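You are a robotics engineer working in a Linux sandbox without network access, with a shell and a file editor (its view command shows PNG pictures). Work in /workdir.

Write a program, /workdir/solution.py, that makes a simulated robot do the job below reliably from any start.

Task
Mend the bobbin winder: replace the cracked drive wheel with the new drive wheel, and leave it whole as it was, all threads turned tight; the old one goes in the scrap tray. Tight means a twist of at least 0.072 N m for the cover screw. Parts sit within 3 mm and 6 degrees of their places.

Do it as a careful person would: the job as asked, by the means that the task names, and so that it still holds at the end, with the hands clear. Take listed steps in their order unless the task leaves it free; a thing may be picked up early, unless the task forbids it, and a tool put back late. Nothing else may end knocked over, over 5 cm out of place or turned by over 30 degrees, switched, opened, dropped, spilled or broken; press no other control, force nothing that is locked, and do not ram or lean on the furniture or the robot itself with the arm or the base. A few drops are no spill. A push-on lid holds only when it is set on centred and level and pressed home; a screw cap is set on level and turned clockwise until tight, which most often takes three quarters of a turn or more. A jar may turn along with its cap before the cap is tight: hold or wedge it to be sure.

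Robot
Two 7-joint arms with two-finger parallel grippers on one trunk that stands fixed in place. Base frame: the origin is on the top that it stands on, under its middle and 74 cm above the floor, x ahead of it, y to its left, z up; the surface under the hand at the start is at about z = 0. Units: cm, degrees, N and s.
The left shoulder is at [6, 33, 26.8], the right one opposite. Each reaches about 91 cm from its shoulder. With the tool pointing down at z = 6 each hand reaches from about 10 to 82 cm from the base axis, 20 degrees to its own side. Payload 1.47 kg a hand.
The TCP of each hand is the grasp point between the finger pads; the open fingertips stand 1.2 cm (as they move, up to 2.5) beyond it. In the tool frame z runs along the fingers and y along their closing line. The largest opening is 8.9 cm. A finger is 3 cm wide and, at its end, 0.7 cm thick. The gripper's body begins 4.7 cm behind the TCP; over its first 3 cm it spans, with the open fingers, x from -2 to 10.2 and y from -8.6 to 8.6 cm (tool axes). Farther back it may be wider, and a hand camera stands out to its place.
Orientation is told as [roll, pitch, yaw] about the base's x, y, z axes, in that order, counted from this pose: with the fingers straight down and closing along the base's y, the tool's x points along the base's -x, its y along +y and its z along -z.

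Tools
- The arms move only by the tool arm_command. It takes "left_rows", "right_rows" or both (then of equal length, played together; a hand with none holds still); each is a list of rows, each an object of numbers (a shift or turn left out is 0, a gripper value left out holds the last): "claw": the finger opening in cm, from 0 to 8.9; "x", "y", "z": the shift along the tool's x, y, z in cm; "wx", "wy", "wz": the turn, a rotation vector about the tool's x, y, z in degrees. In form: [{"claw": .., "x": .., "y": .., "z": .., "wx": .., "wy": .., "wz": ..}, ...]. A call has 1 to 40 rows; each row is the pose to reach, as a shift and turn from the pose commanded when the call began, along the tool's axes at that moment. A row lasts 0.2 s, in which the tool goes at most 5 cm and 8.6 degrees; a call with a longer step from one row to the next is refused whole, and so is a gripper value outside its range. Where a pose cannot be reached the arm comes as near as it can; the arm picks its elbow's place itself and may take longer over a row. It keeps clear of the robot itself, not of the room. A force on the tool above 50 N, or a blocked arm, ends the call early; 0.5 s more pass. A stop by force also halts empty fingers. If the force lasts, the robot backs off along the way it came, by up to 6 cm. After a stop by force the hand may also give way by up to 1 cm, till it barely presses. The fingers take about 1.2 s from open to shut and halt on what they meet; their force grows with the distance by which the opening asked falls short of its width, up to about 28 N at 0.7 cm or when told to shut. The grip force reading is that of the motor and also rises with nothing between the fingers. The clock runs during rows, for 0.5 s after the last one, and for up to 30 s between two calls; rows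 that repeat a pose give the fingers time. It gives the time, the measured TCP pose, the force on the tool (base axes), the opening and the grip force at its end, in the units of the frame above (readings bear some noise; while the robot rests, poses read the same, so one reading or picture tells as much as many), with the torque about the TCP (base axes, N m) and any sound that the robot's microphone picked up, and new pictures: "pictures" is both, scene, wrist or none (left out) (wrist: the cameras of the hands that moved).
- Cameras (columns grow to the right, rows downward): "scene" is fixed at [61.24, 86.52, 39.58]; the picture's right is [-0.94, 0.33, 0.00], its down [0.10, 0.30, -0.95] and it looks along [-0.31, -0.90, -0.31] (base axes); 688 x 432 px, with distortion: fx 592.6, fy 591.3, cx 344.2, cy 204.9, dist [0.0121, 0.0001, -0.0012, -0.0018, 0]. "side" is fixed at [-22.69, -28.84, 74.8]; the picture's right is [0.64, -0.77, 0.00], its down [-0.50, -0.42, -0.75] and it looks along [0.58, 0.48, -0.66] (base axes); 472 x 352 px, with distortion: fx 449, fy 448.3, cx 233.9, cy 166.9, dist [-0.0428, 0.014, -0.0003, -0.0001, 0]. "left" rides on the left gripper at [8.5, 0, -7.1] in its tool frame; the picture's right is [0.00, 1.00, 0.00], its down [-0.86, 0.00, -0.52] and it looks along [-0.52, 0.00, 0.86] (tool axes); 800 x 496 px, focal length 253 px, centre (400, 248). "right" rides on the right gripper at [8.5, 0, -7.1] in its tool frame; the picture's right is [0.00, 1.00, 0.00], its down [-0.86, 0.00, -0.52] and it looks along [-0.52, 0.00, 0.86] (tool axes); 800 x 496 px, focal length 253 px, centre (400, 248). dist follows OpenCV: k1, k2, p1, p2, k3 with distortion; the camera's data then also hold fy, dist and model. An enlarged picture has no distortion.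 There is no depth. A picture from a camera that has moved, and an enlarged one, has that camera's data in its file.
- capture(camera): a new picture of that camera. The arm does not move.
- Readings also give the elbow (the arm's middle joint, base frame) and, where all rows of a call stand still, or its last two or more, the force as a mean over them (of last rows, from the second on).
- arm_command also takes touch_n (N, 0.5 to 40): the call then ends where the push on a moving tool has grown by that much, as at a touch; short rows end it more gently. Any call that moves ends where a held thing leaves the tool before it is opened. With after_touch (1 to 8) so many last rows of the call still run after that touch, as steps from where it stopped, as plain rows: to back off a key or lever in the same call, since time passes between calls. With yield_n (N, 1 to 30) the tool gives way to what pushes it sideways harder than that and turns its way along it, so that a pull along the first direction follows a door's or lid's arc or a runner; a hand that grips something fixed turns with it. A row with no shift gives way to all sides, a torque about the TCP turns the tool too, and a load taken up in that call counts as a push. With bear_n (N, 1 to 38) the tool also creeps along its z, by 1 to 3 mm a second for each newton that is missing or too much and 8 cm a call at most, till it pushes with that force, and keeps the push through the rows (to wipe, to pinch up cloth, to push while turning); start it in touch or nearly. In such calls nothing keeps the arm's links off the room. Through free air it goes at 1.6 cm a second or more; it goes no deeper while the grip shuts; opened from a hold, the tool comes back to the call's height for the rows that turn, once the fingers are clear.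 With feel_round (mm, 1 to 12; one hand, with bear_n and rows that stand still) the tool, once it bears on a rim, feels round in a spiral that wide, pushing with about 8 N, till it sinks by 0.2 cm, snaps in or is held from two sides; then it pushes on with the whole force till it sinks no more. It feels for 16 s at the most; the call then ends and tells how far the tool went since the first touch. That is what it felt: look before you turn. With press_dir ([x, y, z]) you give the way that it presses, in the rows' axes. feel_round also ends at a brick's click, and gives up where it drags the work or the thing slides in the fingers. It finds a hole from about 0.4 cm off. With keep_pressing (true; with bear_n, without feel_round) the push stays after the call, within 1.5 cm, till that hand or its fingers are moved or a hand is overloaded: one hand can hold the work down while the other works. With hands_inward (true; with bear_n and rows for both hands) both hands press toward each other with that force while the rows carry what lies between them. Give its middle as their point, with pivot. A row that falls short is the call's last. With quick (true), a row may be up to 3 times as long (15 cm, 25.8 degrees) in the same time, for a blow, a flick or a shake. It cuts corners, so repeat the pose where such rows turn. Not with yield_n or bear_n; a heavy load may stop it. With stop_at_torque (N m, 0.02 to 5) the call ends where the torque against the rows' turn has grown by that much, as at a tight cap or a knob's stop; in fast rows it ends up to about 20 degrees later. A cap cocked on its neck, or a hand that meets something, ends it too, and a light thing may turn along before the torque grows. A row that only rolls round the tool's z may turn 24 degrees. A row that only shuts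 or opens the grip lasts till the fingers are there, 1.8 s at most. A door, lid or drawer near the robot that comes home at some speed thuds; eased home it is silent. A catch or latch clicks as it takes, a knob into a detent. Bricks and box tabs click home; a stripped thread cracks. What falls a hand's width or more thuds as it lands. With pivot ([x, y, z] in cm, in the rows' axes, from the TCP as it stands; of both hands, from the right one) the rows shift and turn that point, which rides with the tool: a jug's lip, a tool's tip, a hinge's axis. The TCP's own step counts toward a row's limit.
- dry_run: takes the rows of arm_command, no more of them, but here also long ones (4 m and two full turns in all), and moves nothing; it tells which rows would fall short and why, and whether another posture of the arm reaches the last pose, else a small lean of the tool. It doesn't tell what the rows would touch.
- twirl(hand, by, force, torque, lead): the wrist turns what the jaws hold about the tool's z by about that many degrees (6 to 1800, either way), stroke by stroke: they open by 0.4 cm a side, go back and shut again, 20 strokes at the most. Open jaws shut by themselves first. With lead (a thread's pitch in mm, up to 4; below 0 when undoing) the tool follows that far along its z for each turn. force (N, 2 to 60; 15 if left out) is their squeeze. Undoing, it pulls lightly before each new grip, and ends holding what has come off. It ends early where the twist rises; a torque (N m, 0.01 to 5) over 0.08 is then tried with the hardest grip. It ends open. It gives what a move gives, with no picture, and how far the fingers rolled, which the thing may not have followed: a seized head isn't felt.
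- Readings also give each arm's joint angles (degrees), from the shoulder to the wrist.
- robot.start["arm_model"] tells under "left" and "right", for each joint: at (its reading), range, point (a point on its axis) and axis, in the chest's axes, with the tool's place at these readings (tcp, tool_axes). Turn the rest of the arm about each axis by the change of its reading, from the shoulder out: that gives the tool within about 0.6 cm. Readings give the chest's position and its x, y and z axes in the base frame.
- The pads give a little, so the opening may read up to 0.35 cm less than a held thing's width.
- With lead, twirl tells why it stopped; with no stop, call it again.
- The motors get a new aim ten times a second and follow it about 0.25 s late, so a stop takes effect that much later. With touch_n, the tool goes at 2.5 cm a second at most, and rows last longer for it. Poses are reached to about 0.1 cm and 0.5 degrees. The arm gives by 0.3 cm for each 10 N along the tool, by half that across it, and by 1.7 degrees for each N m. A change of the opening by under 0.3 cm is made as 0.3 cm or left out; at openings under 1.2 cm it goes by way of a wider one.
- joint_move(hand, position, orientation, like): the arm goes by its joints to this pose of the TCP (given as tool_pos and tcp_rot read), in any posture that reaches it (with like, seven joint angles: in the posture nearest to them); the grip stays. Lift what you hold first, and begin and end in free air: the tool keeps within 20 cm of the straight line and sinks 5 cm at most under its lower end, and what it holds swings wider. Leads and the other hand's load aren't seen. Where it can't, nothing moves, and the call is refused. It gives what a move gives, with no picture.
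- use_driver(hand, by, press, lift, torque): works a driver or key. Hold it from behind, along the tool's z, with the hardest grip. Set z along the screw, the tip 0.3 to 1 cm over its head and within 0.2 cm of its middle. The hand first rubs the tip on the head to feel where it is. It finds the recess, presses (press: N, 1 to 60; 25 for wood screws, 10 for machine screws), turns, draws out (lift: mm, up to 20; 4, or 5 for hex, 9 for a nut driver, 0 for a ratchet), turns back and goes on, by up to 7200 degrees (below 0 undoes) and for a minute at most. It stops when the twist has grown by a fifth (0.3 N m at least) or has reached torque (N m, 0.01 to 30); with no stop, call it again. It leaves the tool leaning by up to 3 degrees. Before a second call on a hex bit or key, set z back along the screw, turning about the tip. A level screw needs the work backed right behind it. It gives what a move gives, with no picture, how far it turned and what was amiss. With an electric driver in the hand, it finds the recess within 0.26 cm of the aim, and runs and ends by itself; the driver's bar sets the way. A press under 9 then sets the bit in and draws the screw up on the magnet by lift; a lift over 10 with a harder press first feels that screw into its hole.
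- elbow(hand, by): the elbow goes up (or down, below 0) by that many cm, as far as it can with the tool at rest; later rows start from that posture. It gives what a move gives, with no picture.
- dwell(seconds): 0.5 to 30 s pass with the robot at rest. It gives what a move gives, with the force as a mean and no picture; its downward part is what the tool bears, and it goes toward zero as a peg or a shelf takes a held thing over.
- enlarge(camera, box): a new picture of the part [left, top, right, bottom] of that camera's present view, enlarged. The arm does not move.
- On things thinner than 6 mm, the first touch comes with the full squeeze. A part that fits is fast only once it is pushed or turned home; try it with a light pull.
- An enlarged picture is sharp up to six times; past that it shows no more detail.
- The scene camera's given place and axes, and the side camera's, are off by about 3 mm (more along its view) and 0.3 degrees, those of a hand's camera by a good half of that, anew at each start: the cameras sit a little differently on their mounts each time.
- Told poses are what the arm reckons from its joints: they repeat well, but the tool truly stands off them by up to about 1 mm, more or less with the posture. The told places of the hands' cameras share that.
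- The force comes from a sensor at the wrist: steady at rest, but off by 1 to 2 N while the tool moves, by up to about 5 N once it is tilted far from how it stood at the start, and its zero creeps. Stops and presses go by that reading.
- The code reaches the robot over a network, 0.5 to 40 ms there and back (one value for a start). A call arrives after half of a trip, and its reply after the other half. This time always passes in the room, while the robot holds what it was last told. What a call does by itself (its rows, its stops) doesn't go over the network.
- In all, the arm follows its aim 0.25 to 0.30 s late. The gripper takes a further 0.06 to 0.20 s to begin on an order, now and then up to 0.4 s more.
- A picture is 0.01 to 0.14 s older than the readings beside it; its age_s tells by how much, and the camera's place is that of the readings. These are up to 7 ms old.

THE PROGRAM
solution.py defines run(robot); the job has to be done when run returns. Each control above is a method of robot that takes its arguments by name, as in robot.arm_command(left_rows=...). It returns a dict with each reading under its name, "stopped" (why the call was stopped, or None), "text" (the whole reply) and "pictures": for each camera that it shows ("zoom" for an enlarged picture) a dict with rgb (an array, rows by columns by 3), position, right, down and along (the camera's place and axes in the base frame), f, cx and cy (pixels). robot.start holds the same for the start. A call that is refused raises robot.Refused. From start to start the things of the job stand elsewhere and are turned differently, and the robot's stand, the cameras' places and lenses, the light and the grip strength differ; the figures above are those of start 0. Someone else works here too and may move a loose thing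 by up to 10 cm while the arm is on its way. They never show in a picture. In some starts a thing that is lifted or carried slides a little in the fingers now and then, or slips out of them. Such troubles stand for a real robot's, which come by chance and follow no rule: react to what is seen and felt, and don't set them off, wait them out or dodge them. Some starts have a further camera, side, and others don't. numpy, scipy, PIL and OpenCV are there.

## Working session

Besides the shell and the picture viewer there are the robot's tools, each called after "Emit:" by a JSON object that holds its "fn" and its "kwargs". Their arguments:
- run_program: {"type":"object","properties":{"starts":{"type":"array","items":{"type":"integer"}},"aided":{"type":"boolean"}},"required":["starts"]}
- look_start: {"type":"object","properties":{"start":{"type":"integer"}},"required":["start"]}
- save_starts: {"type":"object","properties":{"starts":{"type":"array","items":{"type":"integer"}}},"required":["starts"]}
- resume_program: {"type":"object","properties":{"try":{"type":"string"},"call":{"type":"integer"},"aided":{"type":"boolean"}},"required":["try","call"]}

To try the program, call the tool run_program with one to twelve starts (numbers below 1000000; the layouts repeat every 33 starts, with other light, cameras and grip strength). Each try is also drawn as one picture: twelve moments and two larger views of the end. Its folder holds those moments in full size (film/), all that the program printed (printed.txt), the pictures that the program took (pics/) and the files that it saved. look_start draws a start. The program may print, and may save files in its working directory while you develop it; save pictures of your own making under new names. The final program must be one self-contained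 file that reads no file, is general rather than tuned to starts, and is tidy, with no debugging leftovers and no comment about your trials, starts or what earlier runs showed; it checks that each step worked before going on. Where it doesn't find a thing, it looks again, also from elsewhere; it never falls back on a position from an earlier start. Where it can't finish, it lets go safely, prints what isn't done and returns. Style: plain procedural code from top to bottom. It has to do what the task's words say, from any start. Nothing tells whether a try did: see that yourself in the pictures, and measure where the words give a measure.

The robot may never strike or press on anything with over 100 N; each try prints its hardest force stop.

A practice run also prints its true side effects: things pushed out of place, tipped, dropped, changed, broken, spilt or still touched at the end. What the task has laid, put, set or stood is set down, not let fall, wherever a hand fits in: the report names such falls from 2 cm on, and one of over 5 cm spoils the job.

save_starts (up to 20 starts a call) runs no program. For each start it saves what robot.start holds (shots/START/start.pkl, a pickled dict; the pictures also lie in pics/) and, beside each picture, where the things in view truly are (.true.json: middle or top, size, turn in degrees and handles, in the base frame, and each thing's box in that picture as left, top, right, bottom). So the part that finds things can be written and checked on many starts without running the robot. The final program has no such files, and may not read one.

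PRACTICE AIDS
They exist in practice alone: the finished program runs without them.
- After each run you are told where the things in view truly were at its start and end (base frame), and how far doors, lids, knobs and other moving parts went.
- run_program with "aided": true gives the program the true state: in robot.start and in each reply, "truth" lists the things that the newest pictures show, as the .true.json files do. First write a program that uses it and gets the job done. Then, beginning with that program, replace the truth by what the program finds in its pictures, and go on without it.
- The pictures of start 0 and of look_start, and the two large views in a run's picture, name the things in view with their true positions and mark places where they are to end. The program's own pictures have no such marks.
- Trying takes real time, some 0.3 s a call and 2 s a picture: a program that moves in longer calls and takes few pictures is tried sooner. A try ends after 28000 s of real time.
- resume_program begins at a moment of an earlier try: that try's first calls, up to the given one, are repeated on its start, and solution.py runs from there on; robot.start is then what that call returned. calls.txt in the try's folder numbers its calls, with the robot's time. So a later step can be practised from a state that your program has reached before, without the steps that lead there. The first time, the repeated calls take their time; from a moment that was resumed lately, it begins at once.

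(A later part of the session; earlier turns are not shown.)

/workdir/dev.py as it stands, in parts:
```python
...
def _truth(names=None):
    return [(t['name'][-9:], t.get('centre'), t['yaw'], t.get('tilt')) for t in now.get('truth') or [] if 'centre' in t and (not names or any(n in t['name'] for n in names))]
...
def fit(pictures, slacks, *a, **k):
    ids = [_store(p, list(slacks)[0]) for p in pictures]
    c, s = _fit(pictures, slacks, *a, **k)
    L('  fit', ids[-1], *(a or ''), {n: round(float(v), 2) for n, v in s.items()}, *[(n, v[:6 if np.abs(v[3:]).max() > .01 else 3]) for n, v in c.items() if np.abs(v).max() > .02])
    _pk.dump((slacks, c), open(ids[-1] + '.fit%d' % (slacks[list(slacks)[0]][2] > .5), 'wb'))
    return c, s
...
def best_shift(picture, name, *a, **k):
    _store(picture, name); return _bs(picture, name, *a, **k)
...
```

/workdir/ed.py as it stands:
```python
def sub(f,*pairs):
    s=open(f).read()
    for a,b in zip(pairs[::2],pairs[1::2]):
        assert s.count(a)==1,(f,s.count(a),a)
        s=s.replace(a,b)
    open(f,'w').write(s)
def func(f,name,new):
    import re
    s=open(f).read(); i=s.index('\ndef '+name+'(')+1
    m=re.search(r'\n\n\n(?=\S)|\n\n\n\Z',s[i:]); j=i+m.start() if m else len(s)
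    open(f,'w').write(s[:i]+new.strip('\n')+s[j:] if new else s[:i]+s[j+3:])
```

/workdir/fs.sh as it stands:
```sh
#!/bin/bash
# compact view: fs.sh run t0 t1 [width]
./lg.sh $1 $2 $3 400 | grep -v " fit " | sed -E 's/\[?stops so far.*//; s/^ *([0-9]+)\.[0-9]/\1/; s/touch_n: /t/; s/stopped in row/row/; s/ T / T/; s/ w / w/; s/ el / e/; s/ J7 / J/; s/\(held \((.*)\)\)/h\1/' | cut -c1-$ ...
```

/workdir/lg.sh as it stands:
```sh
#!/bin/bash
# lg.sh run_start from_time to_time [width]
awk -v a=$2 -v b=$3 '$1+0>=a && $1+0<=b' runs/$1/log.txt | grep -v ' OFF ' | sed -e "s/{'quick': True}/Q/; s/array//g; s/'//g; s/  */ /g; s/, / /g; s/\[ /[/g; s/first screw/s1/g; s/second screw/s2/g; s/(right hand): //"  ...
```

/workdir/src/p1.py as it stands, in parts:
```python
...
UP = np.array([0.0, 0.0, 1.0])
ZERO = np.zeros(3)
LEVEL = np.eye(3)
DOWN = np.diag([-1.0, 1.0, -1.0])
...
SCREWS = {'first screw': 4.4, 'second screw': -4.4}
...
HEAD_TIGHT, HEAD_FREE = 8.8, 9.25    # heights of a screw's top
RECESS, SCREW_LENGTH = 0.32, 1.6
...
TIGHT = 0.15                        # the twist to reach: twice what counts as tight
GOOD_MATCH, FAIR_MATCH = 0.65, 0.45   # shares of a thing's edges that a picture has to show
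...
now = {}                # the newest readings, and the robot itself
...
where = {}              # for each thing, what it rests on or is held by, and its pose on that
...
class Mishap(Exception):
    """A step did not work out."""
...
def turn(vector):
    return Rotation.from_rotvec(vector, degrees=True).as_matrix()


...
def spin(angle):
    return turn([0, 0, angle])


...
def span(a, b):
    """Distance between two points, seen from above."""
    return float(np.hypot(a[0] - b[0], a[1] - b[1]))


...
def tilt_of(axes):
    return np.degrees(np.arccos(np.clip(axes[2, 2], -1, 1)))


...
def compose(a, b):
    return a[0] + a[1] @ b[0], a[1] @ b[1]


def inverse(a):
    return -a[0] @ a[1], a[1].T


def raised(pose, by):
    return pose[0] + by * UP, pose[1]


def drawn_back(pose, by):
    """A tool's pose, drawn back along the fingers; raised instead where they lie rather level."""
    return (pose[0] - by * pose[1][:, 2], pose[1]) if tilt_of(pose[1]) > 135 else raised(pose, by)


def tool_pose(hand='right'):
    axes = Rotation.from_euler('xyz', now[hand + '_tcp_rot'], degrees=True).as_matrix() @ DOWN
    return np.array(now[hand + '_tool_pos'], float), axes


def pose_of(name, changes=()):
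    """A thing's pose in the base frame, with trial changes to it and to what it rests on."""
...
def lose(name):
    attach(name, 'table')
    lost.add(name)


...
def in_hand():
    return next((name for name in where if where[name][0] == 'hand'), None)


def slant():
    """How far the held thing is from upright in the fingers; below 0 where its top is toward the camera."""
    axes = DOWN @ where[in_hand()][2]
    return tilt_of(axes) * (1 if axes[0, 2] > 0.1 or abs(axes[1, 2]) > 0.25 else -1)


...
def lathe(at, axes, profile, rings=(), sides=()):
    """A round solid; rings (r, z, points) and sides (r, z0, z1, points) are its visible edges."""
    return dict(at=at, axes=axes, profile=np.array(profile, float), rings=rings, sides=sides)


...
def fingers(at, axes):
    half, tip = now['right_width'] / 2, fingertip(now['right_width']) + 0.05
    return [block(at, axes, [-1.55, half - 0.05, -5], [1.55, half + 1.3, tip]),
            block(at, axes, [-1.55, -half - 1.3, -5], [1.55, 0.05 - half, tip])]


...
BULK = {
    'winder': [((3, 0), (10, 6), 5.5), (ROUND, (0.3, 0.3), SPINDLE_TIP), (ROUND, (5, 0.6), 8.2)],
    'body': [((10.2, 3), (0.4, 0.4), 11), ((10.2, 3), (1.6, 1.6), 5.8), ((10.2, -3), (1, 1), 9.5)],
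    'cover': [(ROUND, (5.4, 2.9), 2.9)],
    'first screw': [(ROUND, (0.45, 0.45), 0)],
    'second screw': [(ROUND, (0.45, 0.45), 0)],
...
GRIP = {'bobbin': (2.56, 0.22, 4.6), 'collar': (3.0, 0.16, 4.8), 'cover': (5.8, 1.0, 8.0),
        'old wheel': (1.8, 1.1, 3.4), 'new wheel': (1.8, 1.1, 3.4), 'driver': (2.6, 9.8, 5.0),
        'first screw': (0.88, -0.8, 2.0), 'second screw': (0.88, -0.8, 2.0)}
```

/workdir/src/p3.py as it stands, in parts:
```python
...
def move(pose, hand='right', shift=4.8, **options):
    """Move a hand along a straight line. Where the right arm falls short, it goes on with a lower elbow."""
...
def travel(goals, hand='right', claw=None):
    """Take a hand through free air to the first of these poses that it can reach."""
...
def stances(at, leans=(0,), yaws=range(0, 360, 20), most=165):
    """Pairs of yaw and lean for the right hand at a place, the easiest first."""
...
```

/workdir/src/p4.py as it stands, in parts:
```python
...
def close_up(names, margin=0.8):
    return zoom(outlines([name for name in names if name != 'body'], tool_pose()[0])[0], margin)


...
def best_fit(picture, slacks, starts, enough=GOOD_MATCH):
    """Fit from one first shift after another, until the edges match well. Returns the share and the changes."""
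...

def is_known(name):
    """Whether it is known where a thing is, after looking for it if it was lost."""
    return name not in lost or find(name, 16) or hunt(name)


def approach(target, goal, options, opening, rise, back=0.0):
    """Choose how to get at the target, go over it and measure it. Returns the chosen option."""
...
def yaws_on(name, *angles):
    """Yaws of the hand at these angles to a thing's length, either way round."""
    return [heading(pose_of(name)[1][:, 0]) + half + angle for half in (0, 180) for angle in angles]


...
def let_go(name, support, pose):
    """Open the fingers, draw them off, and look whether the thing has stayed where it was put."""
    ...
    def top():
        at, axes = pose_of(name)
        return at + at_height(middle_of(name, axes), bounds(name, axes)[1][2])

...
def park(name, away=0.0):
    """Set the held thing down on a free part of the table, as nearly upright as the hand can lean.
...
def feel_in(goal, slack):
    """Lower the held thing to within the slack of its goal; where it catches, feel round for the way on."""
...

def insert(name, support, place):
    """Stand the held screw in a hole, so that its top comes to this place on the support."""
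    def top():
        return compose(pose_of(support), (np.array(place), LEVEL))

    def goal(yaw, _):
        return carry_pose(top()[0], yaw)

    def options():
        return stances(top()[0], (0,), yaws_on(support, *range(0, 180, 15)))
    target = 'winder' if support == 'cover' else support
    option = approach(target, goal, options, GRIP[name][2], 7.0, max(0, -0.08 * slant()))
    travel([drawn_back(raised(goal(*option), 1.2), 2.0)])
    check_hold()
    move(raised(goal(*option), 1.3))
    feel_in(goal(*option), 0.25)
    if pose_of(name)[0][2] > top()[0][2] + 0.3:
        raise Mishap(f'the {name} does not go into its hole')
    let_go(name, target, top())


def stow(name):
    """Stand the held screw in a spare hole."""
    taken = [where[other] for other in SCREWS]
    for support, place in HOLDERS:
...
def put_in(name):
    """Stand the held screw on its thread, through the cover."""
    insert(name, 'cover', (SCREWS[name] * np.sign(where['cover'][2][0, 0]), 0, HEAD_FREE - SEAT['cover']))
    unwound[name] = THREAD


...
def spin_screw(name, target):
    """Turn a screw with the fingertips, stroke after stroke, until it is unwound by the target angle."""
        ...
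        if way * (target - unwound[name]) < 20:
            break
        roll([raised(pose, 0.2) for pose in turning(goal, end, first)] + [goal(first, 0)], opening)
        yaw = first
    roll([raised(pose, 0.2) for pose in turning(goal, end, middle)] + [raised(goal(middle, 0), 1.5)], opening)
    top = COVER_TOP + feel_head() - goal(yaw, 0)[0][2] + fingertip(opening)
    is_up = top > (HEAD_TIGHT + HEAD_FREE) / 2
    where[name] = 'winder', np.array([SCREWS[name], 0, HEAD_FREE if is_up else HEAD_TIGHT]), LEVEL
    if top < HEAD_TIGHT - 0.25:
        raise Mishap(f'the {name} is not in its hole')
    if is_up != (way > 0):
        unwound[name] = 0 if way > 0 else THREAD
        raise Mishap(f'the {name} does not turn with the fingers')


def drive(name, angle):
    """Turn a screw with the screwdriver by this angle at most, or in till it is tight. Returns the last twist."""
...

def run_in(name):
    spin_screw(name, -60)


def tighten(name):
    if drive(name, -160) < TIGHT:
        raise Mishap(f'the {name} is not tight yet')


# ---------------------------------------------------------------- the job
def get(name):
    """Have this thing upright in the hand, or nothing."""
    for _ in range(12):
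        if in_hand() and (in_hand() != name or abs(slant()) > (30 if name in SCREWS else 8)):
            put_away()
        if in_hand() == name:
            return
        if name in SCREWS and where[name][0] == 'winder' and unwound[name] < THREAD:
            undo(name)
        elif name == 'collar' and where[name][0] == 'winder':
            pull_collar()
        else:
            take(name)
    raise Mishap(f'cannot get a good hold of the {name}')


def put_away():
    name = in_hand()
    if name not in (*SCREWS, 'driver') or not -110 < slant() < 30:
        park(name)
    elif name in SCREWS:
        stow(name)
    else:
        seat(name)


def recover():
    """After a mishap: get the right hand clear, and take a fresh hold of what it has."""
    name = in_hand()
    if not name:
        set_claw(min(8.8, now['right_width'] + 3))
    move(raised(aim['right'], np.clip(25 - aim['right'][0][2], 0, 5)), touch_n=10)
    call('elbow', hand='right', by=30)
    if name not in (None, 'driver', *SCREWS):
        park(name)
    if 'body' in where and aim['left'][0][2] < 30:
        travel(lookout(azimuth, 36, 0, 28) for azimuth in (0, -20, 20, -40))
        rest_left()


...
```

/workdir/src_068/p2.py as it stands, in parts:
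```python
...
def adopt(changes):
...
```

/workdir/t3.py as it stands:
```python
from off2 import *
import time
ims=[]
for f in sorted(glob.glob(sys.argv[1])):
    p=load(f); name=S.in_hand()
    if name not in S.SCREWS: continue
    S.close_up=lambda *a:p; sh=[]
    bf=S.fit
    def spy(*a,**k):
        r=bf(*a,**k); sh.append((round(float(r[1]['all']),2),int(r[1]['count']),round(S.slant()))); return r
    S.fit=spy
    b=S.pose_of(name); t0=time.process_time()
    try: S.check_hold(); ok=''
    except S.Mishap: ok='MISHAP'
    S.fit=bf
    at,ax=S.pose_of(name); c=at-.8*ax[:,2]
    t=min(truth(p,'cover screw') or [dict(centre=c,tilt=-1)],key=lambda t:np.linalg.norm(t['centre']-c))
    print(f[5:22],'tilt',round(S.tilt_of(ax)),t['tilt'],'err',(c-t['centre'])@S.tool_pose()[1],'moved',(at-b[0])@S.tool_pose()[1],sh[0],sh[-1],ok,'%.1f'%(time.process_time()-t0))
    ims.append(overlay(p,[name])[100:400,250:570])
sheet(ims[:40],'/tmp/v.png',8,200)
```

```bash
cd /workdir && python3 - <<'E'
from ed import *
func('src/p1.py','screw','''
def screw(at, axes):
    """A screw, with its origin in the middle of the head's top."""
    profile = [(0.17, -SCREW_LENGTH), (0.25, -1.49), (0.25, -0.431), (0.432, -0.43), (0.432, -0.1), (0.37, 0)]
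    rings = [(0.432, -0.43, 24), (0.432, -0.1, 14), (0.37, 0.001, 24), (0.285, 0.001, 24), (0.25, -1.49, 24)]
    return [lathe(at, axes, profile, rings, [(0.432, -0.35, -0.15, 2), (0.25, -1.4, -0.5, 10)])]
''')
func('src/p4.py','swing_screw','''
def check_screw(picture, name):
    """Measure the held screw, which may have swung about the fingers' closing line. Returns how well it matches."""
    def guess(angle):
        tilted = turn([0, angle, 0]) @ DOWN
        where[name] = 'hand', at + 0.25 * (tilted - axes)[:, 2], tilted
        shift, score = best_shift(picture, name, slides @ tool_pose()[1].T)
        return score, ('hand', where[name][1] + shift @ tool_pose()[1], tilted)

    def refined(hold, favour):
        where[name] = hold
        changes, shares = fit([picture], {name: (0.1, 0.1, 0.04, 4, 2, 0)}, ZERO, (0.1, 0.07, 0.04, 0.03))
        adopt(changes)
        return shares['all'] + shares['count'] / 400 + favour, shares['all'], where[name]
    (_, at, axes), noted = where[name], slant()
    slides = np.array([(x, y, 0) for x in np.arange(-0.8, 0.81, 0.02) for y in np.arange(-0.1, 0.11, 0.02)])
    guesses = sorted(map(guess, noted + np.arange(-96, 97, 4)), key=lambda hit: -hit[0])[:8]
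    _, share, hold = max([refined(guess(noted)[1], 0.1)] + [refined(hold, 0) for _, hold in guesses],
                         key=lambda hit: hit[0])
    where[name] = hold if share > FAIR_MATCH else ('hand', at, axes)
    return share
''')
func('src/p4.py','check_hold','''
def check_hold():
    """Measure how the held thing sits in the fingers."""
    name = in_hand()
    picture, yaw = close_up([name], 2.0 if name == 'driver' else 1.0), 1.5 * (name == 'cover' or slant() < -45)
    depth = BULK[name][0][2] - GRIP[name][1]
    shifts = [(x, 0, z) for x in (0, 0.4, -0.4) for z in (0, -0.3, 0.3, -0.6, 0.6, 1.0, 1.4, 1.9, 2.5) if z < depth]
    if name in SCREWS:
        share, changes = check_screw(picture, name), {}
    else:
        share, changes = best_fit(picture, {name: (0.6, 0.15, 1.5, 0.7, 6, yaw)}, shifts, 0.88)
    if name not in ('driver', *SCREWS):
        firm = best_fit(picture, {name: (0.2, 0.15, 0.03, 0.7, 1.5, yaw)}, [ZERO])
        share, changes = firm if firm[0] > share - 0.06 else (share, changes)
    if share < (GOOD_MATCH if name == 'driver' else FAIR_MATCH):
        raise Mishap(f'cannot see how the {name} sits in the fingers')
    adopt(changes)
''')
E
sed -i 's/sh\[0\],sh\[-1\],ok/sh[0],max(sh),ok/' t3.py; python3 t3.py 'runs/07[1-3]*/*screw.pkl' | cut -c1-170
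```

```text
071_start99/003_f tilt 0 0 err [-0.   -0.03 -0.1 ] moved [-0.    0.02  0.01] (0.92, 82, 0) (0.92, 82, 0)  0.7
071_start99/006_s tilt 1 0 err [-0.1  -0.06 -0.03] moved [-0.06 -0.03 -0.02] (0.97, 87, 0) (0.97, 87, 0)  0.7
071_start99/009_f tilt 0 0 err [ 0.06  0.   -0.22] moved [-0.04 -0.02  0.02] (0.87, 77, 0) (0.87, 77, 0)  0.7
071_start99/012_s tilt 1 0 err [-0.09  0.   -0.08] moved [-0.06  0.   -0.01] (0.96, 85, 0) (0.96, 85, 0)  0.7
071_start99/015_f tilt 0 0 err [ 0.   -0.06 -0.14] moved [0.02 0.09 0.01] (0.92, 82, 0) (0.92, 82, 0)  0.7
071_start99/018_s tilt 1 0 err [-0.04 -0.05 -0.08] moved [-0.05  0.07 -0.01] (0.95, 86, 0) (0.95, 86, 0)  0.6
071_start99/021_f tilt 1 1 err [-0.04 -0.04 -0.02] moved [-0.03 -0.11 -0.02] (0.92, 82, 0) (0.92, 82, 0)  0.6
071_start99/024_s tilt 1 0 err [-0.13 -0.05 -0.01] moved [-0.05  0.01 -0.01] (0.89, 82, 0) (0.91, 86, -4)  0.6
072_start99/003_f tilt 0 0 err [ 0.05 -0.01 -0.2 ] moved [ 0.05 -0.04  0.01] (0.91, 83, 0) (0.91, 83, 0)  0.6
073_start100/017_ tilt 0 0 err [ 0.05  0.   -0.01] moved [-0.03 -0.04 -0.01] (0.92, 85, 13) (0.92, 85, 17)  0.7
073_start100/022_ tilt 0 0 err [ 0.03 -0.01 -0.01] moved [ 0.04 -0.01 -0.01] (0.98, 89, 13) (0.98, 89, 13)  0.7
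073_start100/046_ tilt 3 3 err [-0.08 -0.01 -0.03] moved [-0.07 -0.08 -0.01] (0.86, 79, 12) (0.86, 79, 16)  0.7
073_start100/050_ tilt 25 24 err [ 0.   -0.02 -0.11] moved [-0.36  0.08  0.04] (0.53, 48, 9) (0.7, 65, 33)  0.7
073_start105/016_ tilt 1 0 err [-0.04  0.01  0.02] moved [-0.02  0.02 -0.02] (0.93, 86, 13) (0.93, 86, 13)  0.6
073_start105/022_ tilt 0 0 err [-0.02 -0.02  0.01] moved [-0.01 -0.   -0.01] (0.93, 85, 13) (0.93, 85, 13)  0.6
073_start105/040_ tilt 2 2 err [-0.05  0.   -0.03] moved [-0.13  0.01  0.  ] (0.97, 88, 15) (0.97, 88, 15)  0.6
073_start105/044_ tilt 18 20 err [ 0.04 -0.01 -0.15] moved [-0.32  0.05  0.02] (0.53, 50, 12) (0.66, 65, 28)  0.6
073_start112/016_ tilt 1 0 err [-0.08  0.    0.03] moved [-0.01 -0.03 -0.02] (0.96, 90, 13) (0.96, 90, 17)  0.6
073_start112/021_ tilt 0 0 err [-0.03 -0.02 -0.04] moved [-0.01  0.05  0.  ] (0.9, 80, 13) (0.91, 81, 9)  0.6
073_start112/041_ tilt 3 2 err [-0.03 -0.   -0.04] moved [-0.05  0.08 -0.  ] (0.97, 87, 11) (0.97, 87, 15)  0.6
073_start112/045_ tilt 17 18 err [-0.01  0.01 -0.08] moved [-0.37  0.08  0.05] (0.45, 40, 14) (0.82, 76, 30)  0.6
073_start112/049_ tilt 60 68 err [0.06 0.02 0.1 ] moved [1.02 0.   0.08] (0.47, 41, 13) (0.85, 57, -47)  0.6
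073_start112/051_ tilt 60 68 err [-0.03 -0.03  0.22] moved [0.97 0.01 0.08] (0.46, 40, 13) (0.88, 59, -47)  0.6
073_start112/055_ tilt 68 69 err [-0.12 -0.02  0.16] moved [ 1.1  -0.05  0.09] (0.55, 53, 13) (0.84, 67, -55)  0.6
073_start112/059_ tilt 71 68 err [-0.17  0.07  0.14] moved [1.09 0.06 0.11] (0.44, 41, 13) (0.7, 56, -59)  0.6
073_start112/061_ tilt 75 68 err [-0.21  0.06  0.12] moved [1.1  0.08 0.12] (0.35, 33, 13) (0.6, 54, -63)  0.6
073_start112/063_ tilt 84 68 err [-0.34  0.01 -0.  ] moved [1.03 0.03 0.17] (0.42, 39, 13) (0.6, 56, -71)  0.7
073_start120/017_ tilt 1 0 err [0.04 0.02 0.05] moved [-0.06  0.05  0.  ] (0.95, 88, 13) (0.95, 88, 17)  0.7
073_start120/022_ tilt 0 0 err [0.   0.05 0.  ] moved [-0.04  0.05 -0.01] (0.89, 85, 13) (0.91, 86, 9)  0.7
073_start120/047_ tilt 2 2 err [0.05 0.06 0.01] moved [-0.03  0.08  0.01] (0.92, 89, 11) (0.92, 89, 15)  0.7
073_start120/051_ tilt 8 18 err [-0.06  0.04 -0.03] moved [-0.39  0.08  0.01] (0.55, 52, 13) (0.64, 60, 21)  0.7
```

```bash
cd /workdir && for r in 100 105 120; do awk '/STEP None run_in/{on=1; printf "\n"} /STEP driver/{on=0} on&&/quick/{match($0,/ T [-0-9.]+ w [0-9.]+/); s=substr($0,RSTART+3,RLENGTH-3); sub(/ w /,"|",s); split(s,a,"|"); if (a[2]<1.5) printf "%s ", s} on&&/HEAD/{printf "%s %s",$3,$4}' runs/073_start$r/log.txt; done; echo; for r in 88 89 90 91 92 93; do awk '/STEP None run_in/{on=1; printf "\n"} /STEP driver/{on=0} on&&/quick/{match($0,/ T [-0-9.]+ w [0-9.]+/); s=substr($0,RSTART+3,RLENGTH-3); sub(/ w /,"|",s); split(s,a,"|"); if (a[2]<1.5 && k++%2) printf "%s ", s} on&&/HEAD/{printf "%s %s",$3,$4;k=0}' runs/058_start$r/log.txt; done; ./fs.sh 073_start100 560 597 150
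```

```text
0.0|0.91 0.0|0.91 0.01|0.88 0.03|0.88 -0.01|0.88 0.06|0.88 0.0|0.88 0.08|0.88 0.0|0.88 -0.01|0.88 -0.01|0.88 0.09|0.88 0.0|0.88 0.02|0.88 -0.01|0.88 0.0|0.88 0.01|0.88 0.01|0.88 0.01|0.88 -0.02|0.88 HEAD 8.8
-0.01|0.88 0.0|0.88 0.0|0.88 0.04|0.88 0.0|0.88 0.03|0.88 0.0|0.88 0.04|0.88 0.0|0.88 0.1|0.88 -0.01|0.88 0.07|0.88 0.0|0.88 0.01|0.88 -0.01|0.88 0.01|0.88 0.0|0.88 -0.02|0.88 -0.01|0.88 0.06|0.88 HEAD 8.82
0.02|0.87 0.02|0.87 0.0|0.87 0.02|0.87 0.01|0.87 0.03|0.87 -0.01|0.87 0.05|0.87 0.01|0.92 0.06|0.92 0.01|0.92 0.04|0.92 0.0|0.92 0.03|0.92 0.0|0.92 0.09|0.92 0.02|0.92 -0.01|0.87 -0.01|0.87 0.02|0.87 HEAD 8.88
0.01|0.87 0.02|0.87 0.01|0.87 0.08|0.87 -0.01|0.87 0.1|0.87 -0.01|0.87 0.12|0.87 0.02|0.87 0.08|0.87 0.01|0.87 0.1|0.87 0.02|0.87 0.01|0.87 0.0|0.87 0.01|0.87 0.0|0.87 0.02|0.87 -0.01|0.87 0.07|0.87 HEAD 8.81
-0.01|0.87 0.03|0.87 0.01|0.87 0.04|0.87 0.01|0.87 0.09|0.87 0.01|0.87 0.08|0.87 0.01|0.87 0.11|0.87 0.01|0.87 0.08|0.87 0.02|0.87 0.01|0.87 0.01|0.87 0.03|0.87 0.0|0.87 0.02|0.87 0.0|0.87 0.05|0.87 HEAD 8.86
0.02|0.87 0.01|0.87 0.01|0.87 0.07|0.87 0.02|0.87 0.07|0.87 0.02|0.87 0.1|0.87 0.0|0.87 0.13|0.87 0.01|0.87 0.11|0.87 0.01|0.87 0.02|0.87 0.01|0.87 0.02|0.87 0.02|0.87 0.05|0.87 0.0|0.87 0.07|0.87 HEAD 8.85

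0.02|0.88 0.0|0.88 0.07|0.88 0.08|0.88 0.08|0.88 0.03|0.88 0.0|0.88 0.02|0.88 0.02|0.88 0.04|0.88 HEAD 8.77
0.05|0.88 0.04|0.88 0.05|0.88 0.05|0.88 0.08|0.88 0.06|0.88 0.03|0.88 0.02|0.88 0.01|0.88 0.04|0.88 HEAD 8.79
0.0|0.87 0.02|0.87 0.02|0.87 0.06|0.87 0.03|0.87 0.03|0.87 -0.01|0.87 0.02|0.87 0.02|0.87 0.03|0.87 HEAD 8.75
0.01|0.87 0.04|0.87 0.09|0.87 0.06|0.87 0.06|0.87 0.03|0.87 -0.01|0.87 0.0|0.87 0.0|0.87 0.05|0.87 HEAD 8.79
0.02|0.87 0.05|0.87 0.07|0.87 0.09|0.87 0.14|0.87 0.09|0.87 0.04|0.87 0.07|0.87 0.13|0.87 0.05|0.87 HEAD 8.78
0.08|0.87 0.08|0.87 0.15|0.87 0.14|0.87 0.12|0.87 0.12|0.87 0.04|0.87 0.07|0.87 0.06|0.87 0.04|0.87 HEAD 8.81
0.05|0.9 0.07|0.9 0.11|0.9 0.1|0.9 0.1|0.9 0.1|0.94 0.02|0.94 0.06|0.9 0.06|0.9 0.06|0.9 HEAD 8.82
0.04|0.9 0.03|0.9 0.04|0.9 0.05|0.9 0.06|0.9 -0.02|0.9 0.01|0.9 0.0|0.9 0.02|0.9 0.02|0.9 HEAD 8.83
0.05|0.9 0.06|0.9 0.06|0.9 0.06|0.9 0.07|0.9 0.06|0.9 0.0|0.9 0.03|0.9 0.04|0.9 0.02|0.9 HEAD 8.79
0.01|0.9 0.01|0.9 0.05|0.9 0.03|0.9 0.03|0.9 0.08|0.9 -0.01|0.9 0.02|0.9 0.0|0.9 0.01|0.9 HEAD 8.8
0.04|0.88 0.05|0.88 0.05|0.88 0.06|0.88 0.11|0.88 0.08|0.88 0.01|0.88 0.01|0.88 0.03|0.88 0.06|0.88 HEAD 8.81
0.03|0.88 0.07|0.88 0.08|0.92 0.09|0.92 0.09|0.92 0.07|0.92 0.02|0.92 0.04|0.88 0.02|0.88 0.04|0.88 HEAD 8.81562 #414 r 13 Q [32.2 -22.13 10.9] [0.0 -0.2 -39.9] F [-0.1 -0.4 2.3] T0.02 w1.99 e54 J-99 
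563 #415 r 1 Q [32.2 -22.13 10.89] [-0.1 -0.1 -40.0] F [0.0 0.5 0.9] T0.0 w0.88 e54 J-99 
566 #416 r 11 Q [32.19 -22.12 10.88] [0.2 -0.1 79.6] F [-0.7 -0.2 3.8] T0.02 w0.88 e55 J116 
570 #417 r 13 Q [32.19 -22.12 10.91] [0.1 -0.1 -40.1] F [-0.2 0.0 3.0] T0.01 w1.99 e54 J-99 
571 #418 r 1 Q [32.18 -22.12 10.9] [0.0 -0.1 -40.1] F [-0.1 0.1 0.8] T-0.01 w0.88 e54 J-99 
574 #419 r 11 Q [32.18 -22.14 10.88] [0.1 -0.1 79.7] F [-0.7 -0.6 3.6] T0.0 w0.88 e55 J116 
577 #420 r 13 Q [32.22 -22.16 10.9] [0.0 0.0 -40.0] F [0.5 -0.4 2.5] T0.02 w1.96 e54 J-99 
579 #421 r 1 Q [32.18 -22.13 10.9] [0.0 0.0 -40.0] F [0.8 2.7 0.3] T0.01 w0.88 e54 J-99 
582 #422 r 11 Q [32.18 -22.14 10.87] [0.1 -0.1 79.7] F [-0.7 -1.0 3.7] T0.01 w0.88 e55 J116 
585 #423 r 13 Q [32.21 -22.12 10.91] [0.0 0.2 -40.0] F [0.3 0.4 2.1] T0.01 w1.96 e54 J-100 
586 #424 r 1 Q [32.19 -22.14 10.89] [0.0 0.2 -40.1] F [0.8 -0.1 0.4] T0.01 w0.88 e54 J-100 
589 #425 r 8 Q [32.17 -22.13 10.88] [0.0 -0.1 141.8] F [0.5 0.4 0.7] T-0.02 w0.88 e55 J61 
591 #426 r 5 Q [32.2 -22.16 12.36] [0.1 -0.1 -160.1] F [0.3 0.1 0.3] T-0.01 w1.96 e55 J8 
592 #427 r 1 [32.21 -22.16 12.36] [0.1 -0.1 -160.0] F [0.1 0.1 0.3] T-0.01 w0.0 e55 J8 
595 #428 r 17 {t3} [32.16 -22.14 11.23] [0.1 -0.1 -160.0] F [0.2 0.2 1.2] T0.01 w0.0 e55 J8 row 14 TOUCH 
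596 #429 r 1 [32.14 -22.17 14.24] [0.1 0.0 -160.1] F [0.0 0.0 0.3] T0.0 w0.0 e54 J8 
596 #429 HEAD 8.8
596 #429 STEP None run_in (s2,)
```

```bash
cd /workdir && python3 - <<'E'
from ed import *
func('src/p4.py','check_screw','''
def check_screw(name):
    """Measure how the held screw sits in the fingers; it may have swung far about their closing line."""
    def guess(angle, aside=0):
        tilted = turn([0, angle, 0]) @ turn([aside, 0, 0]) @ DOWN
        where[name] = 'hand', at + 0.25 * (tilted - axes)[:, 2], tilted
        shift, score = best_shift(picture, name, slides @ tool_pose()[1].T)
        return score, ('hand', where[name][1] + shift @ tool_pose()[1], tilted)

    def refined(hold):
        where[name] = hold
        changes, shares = fit([picture], {name: (0.1, 0.1, 0.04, 4, 2, 0)}, ZERO, (0.1, 0.07, 0.04, 0.03))
        adopt(changes)
        return shares['all'], shares['count'], where[name]
    picture, (_, at, axes) = close_up([name], 1.0), where[name]
    noted = np.degrees(np.arctan2(-axes[0, 2], -axes[2, 2]))
    slides = np.array([(x, y, 0) for x in np.arange(-1, 1.01, 0.02) for y in np.arange(-0.1, 0.11, 0.02)])
    hits = [refined(guess(noted)[1])]
    if hits[0][0] < 0.8:
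        guesses = [guess(noted + swing, aside) for swing in range(-96, 97, 4) for aside in (0, -5, 5)]
        hits += [refined(hold) for _, hold in sorted(guesses, key=lambda hit: -hit[0])[:12]]
    share, _, hold = max(hits, key=lambda hit: hit[0] + hit[1] / 400)
    where[name] = hold if share > GOOD_MATCH else ('hand', at, axes)
    if share <= GOOD_MATCH:
        raise Mishap(f'cannot see how the {name} sits in the fingers')
    if tilt_of(axes.T @ hold[2]) > 15:
        raise Mishap(f'the {name} has swung in the fingers')
''')
func('src/p4.py','check_hold','''
def check_hold():
    """Measure how the held thing sits in the fingers."""
    name = in_hand()
    picture, yaw = close_up([name], 2.0 if name == 'driver' else 1.0), 1.5 * (name == 'cover' or slant() < -45)
    depth = BULK[name][0][2] - GRIP[name][1]
    shifts = [(x, 0, z) for x in (0, 0.4, -0.4) for z in (0, -0.3, 0.3, -0.6, 0.6, 1.0, 1.4, 1.9, 2.5) if z < depth]
    share, changes = best_fit(picture, {name: (0.6, 0.15, 1.5, 0.7, 6, yaw)}, shifts, 0.88)
    if name != 'driver':
        firm = best_fit(picture, {name: (0.2, 0.15, 0.03, 0.7, 1.5, yaw)}, [ZERO])
        share, changes = firm if firm[0] > share - 0.06 else (share, changes)
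    if share < (GOOD_MATCH if name == 'driver' else FAIR_MATCH):
        raise Mishap(f'cannot see how the {name} sits in the fingers')
    adopt(changes)
''')
func('src/p4.py','insert','''
def insert(name, support, place):
    """Stand the held screw in a hole, so that its top comes to this place on the support."""
    def top():
        return compose(pose_of(support), (np.array(place), LEVEL))

    def goal(yaw, _):
        spare = (slant() > -30) * (slant() - np.clip(slant(), -8, 20))      # more lean would dip a finger's corner
        axes = spin(yaw) @ turn([0, spare, 0])
        return compose((top()[0] + 1.3 * (axes[:, 2] - UP), axes), inverse(where[name][1:]))

    def options():
        return stances(top()[0], (0,), yaws_on(support, *range(0, 180, 10)))
    target = 'winder' if support == 'cover' else support
    option = approach(target, goal, options, GRIP[name][2], 7.0, max(0, -0.08 * slant()))
    travel([drawn_back(raised(goal(*option), 1.2), 2.0)])
    check_screw(name)
    move(raised(goal(*option), 1.3))
    feel_in(goal(*option), 0.25)
    check_screw(name)
    if pose_of(name)[0][2] > top()[0][2] + 0.3:
        raise Mishap(f'the {name} does not go into its hole')
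    let_go(name, target, top())
''')
func('src/p4.py','is_known','')
func('src/p4.py','run_in','''
def run_in(name):
    """Turn a screw in with the fingers. One that has left its hole is put back first."""
    if where[name][0] != 'winder':
        get(name)
        put_in(name)
    spin_screw(name, -60)
''')
func('src/p4.py','tighten','''
def tighten(name):
    if not any(drive(name, -160) >= TIGHT for _ in range(3)):
        raise Mishap(f'the {name} is not tight yet')
''')
sub('src/p4.py',"""    if top < HEAD_TIGHT - 0.25:
        raise""","""    if top < HEAD_TIGHT - 0.25:
        lose(name)
        raise""",
"""        if in_hand() and (in_hand() != name or abs(slant()) > (30 if name in SCREWS else 8)):
""","""        if in_hand() and (in_hand() != name or not (-30 < slant() < 45 if name in SCREWS else abs(slant()) < 8)):
""",
"not -110 < slant() < 30:","not -110 < slant() < 45:",
"""    if name not in (None, 'driver', *SCREWS):
        park(name)""","""    if name not in (None, 'driver', *SCREWS) or (name in SCREWS and now['mishaps'] == 3):
        park(name)""")
E
sed -i 's/S.check_hold()/S.check_screw(name)/; s/except S.Mishap: ok=.MISHAP./except S.Mishap as e: ok=str(e)[-30:]/' t3.py; python3 t3.py 'runs/073*/0[456]*screw.pkl' | cut -c1-170; cat rec.py; ls runs/*/*.rec | wc -l; grep -l "RECOG.*screw" runs/*/log.txt | tr '\n' ' '
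```

```text
073_start100/046_ tilt 3 3 err [-0.08 -0.01 -0.03] moved [-0.07 -0.08 -0.01] (0.86, 79, 12) (0.86, 79, 12)  0.1
073_start100/050_ tilt 25 24 err [-0.01 -0.03 -0.1 ] moved [-0.36  0.08  0.05] (0.6, 54, 8) (0.84, 78, 33) screw has swung in the fingers 1.5
073_start105/040_ tilt 2 2 err [-0.05  0.   -0.03] moved [-0.13  0.01  0.  ] (0.97, 88, 15) (0.97, 88, 15)  0.1
073_start105/044_ tilt 21 20 err [ 0.05 -0.01 -0.15] moved [-0.34  0.08  0.04] (0.55, 53, 12) (0.72, 70, 32) screw has swung in the fingers 1.6
073_start112/041_ tilt 3 2 err [-0.03 -0.   -0.03] moved [-0.05  0.08 -0.  ] (0.97, 87, 11) (0.97, 87, 11)  0.1
073_start112/045_ tilt 18 18 err [-0.01  0.01 -0.08] moved [-0.37  0.09  0.05] (0.46, 41, 14) (0.82, 75, 31) screw has swung in the fingers 1.6
073_start112/049_ tilt 65 68 err [ 0.02 -0.04  0.06] moved [1.01 0.   0.09] (0.45, 40, 13) (0.86, 65, -51) screw has swung in the fingers 1.6
073_start112/051_ tilt 60 68 err [-0.03 -0.03  0.22] moved [0.97 0.01 0.08] (0.47, 41, 13) (0.88, 59, -47) screw has swung in the fingers 1.6
073_start112/055_ tilt 65 69 err [-0.09 -0.02  0.18] moved [ 1.1  -0.05  0.08] (0.55, 53, 13) (0.85, 66, -51) screw has swung in the fingers 1.6
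073_start112/059_ tilt 60 68 err [-0.04  0.07  0.24] moved [1.13 0.06 0.08] (0.47, 44, 13) (0.94, 63, -47) screw has swung in the fingers 1.6
073_start112/061_ tilt 60 68 err [-0.04  0.06  0.24] moved [1.15 0.08 0.08] (0.42, 40, 13) (0.92, 66, -47) screw has swung in the fingers 1.7
073_start112/063_ tilt 65 68 err [-0.11 -0.01  0.14] moved [1.14 0.03 0.08] (0.43, 40, 13) (0.88, 63, -47) screw has swung in the fingers 1.5
073_start120/047_ tilt 2 2 err [0.05 0.06 0.01] moved [-0.03  0.08  0.01] (0.91, 88, 11) (0.91, 88, 11)  0.1
073_start120/051_ tilt 0 18 err [ 0.22 -0.06 -0.01] moved [0. 0. 0.] (0.56, 53, 12) (0.64, 63, 33) irst screw sits in the fingers 1.7
"""offline test of recognise: python3 rec.py GLOB [name]"""
from off2 import *
import multiprocessing as mp, time
KEY={'new wheel':'new drive','old wheel':'cracked','first screw':'cover screw','second screw':'cover screw','cover':'wheel cover','collar':'collar','driver':'screwdriver'}
def tr(p,name): return [t for t in p.get('truth') or [] if 'centre' in t and (t['name']=='bobbin' if name=='bobbin' else KEY[name] in t['name'])]
def one(f):
    cv2.setNumThreads(1)
    name,at=pickle.load(open(f,'rb')); p=load(glob.glob(f[:-4]+'_*.pkl')[0]); S.lost.clear(); S.lost.add(name)
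    S.zoom=lambda *a:p; sh=[]; _fit=S.fit
    def fit(*a,**k):
        c,s=_fit(*a,**k); sh.append((s['all'],S.pose_of(name,c))); return c,s
    _se=S.search
    def search(*a):
        s,q=_se(*a); sh.append((s,S.resting(name,q[0],q[1]@S.turn(S.RESTS[name][0])))); return s,q
    S.search=search; S.fit=fit; t0=time.process_time(); ok=S.recognise(name,at); S.fit=_fit; S.search=_se; t0=time.process_time()-t0
    best=max(sh,key=lambda h:h[0])
    if not ok: S.attach(name,'table',best[1])
    q,ax=S.pose_of(name); lo,hi=S.bounds(name,S.LEVEL); c=q+ax@(lo+hi)/2
    ts=tr(p,name); near=min([S.span(t['centre'],at) for t in ts]+[99]); err=min([np.linalg.norm(t['centre']-c) for t in ts]+[99])
    if 0: print(round(err,2),round(S.wrap(S.heading(ax[:,2]))),end=' | ')
    im=overlay(p,[name])
    if 'screw' in name:
        x,y=S.project(S.camera(p),at); h=1.6*p['f']/np.linalg.norm(at-p['position']); k=150/h; M=np.float32([[k,0,150-k*x],[0,k,150-k*y]])
        raw=cv2.warpAffine(p['rgb'][...,::-1].copy(),M,(300,300),flags=cv2.INTER_CUBIC); im=raw.copy(); cam=S.camera(p); pts=S.outlines([name],cam['eye'])[0]
        for u in S.project(cam,pts[S.visible(S.solids_of([name]),pts,cam)]): cv2.circle(im,tuple(np.round(M@np.r_[u,1]).astype(int)),1,(255,0,255),-1)
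        im=np.hstack([raw,im])
    cv2.putText(im,'%s %.2f'%(f[5:-4],best[0]),(5,25),0,.9,(0,255,255),2)
    return f,name,at,bool(ok),best[0],near,err,im,t0
if __name__=='__main__':
    fs=[f for f in sorted(glob.glob('runs/%s.rec'%sys.argv[1])) if len(sys.argv)<3 or sys.argv[2] in pickle.load(open(f,'rb'))[0]]
    R=mp.Pool(2).map(one,fs); ims=[]; n=dict(TP=0,FP=0,FN=0,TN=0)
    for f,name,at,ok,s,near,err,im,t in R:
        size=S.size_of(name).max(); k=('TP' if err<min(.6,size/6) else 'FP') if ok else ('FN' if near<max(size/3+.3,1) else 'TN'); n[k]+=1
        if k[0]=='F' and near<99: print(k,f[5:-4],name,at,'%.2f near %.1f err %.1f'%(s,near,err)); ims.append(im)
    print(n,'cpu %.1f'%np.mean([r[-1] for r in R]),'TP shares',np.sort([r[4] for r in R if r[3] and r[6]<.6])[:8],'other',np.sort([r[4] for r in R if r[6]>.6])[-8:])
    if ims: sheet(ims[:12],'/tmp/v.png',3,480)
958
runs/052_start67/log.txt runs/053_start67/log.txt runs/054_start67/log.txt runs/055_start78/log.txt runs/055_start80/log.txt runs/055_start81/log.txt runs/055_start86/log.txt 
```

```bash
cd /workdir && python3 - <<'E'
from ed import *
sub('src/p4.py',"""    where[name] = hold if share > GOOD_MATCH else ('hand', at, axes)
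    if share <= GOOD_MATCH:
        raise Mishap(f'cannot see how the {name} sits in the fingers')
""","""    if share < (GOOD_MATCH + FAIR_MATCH) / 2:
        where[name] = 'hand', at, axes
        raise Mishap(f'cannot see how the {name} sits in the fingers')
    where[name] = hold
""")
s=open('dev.py').read()
s+='''_cs = check_screw
def check_screw(name):
    global L, fit
    keep = L; L = lambda *a: None; f0 = fit; sh = []; b = where[name][1]
    def spy(*a, **k):
        r = f0(*a, **k); sh.append(round(float(r[1]['all']), 2)); return r
    fit = spy
    try: _cs(name)
    finally:
        L = keep; fit = f0; at, ax = pose_of(name); t = _truth(['cover screw'])
        L('  SCREW', _n[0], sh[0], max(sh), round(slant()), where[name][1] - b, at - .8 * ax[:, 2], min(t, key=lambda x: span(x[1], at))[1::2] if t else '')
'''
open('dev.py','w').write(s)
E
./build.sh dev
```

```text
1907 solution.py
```

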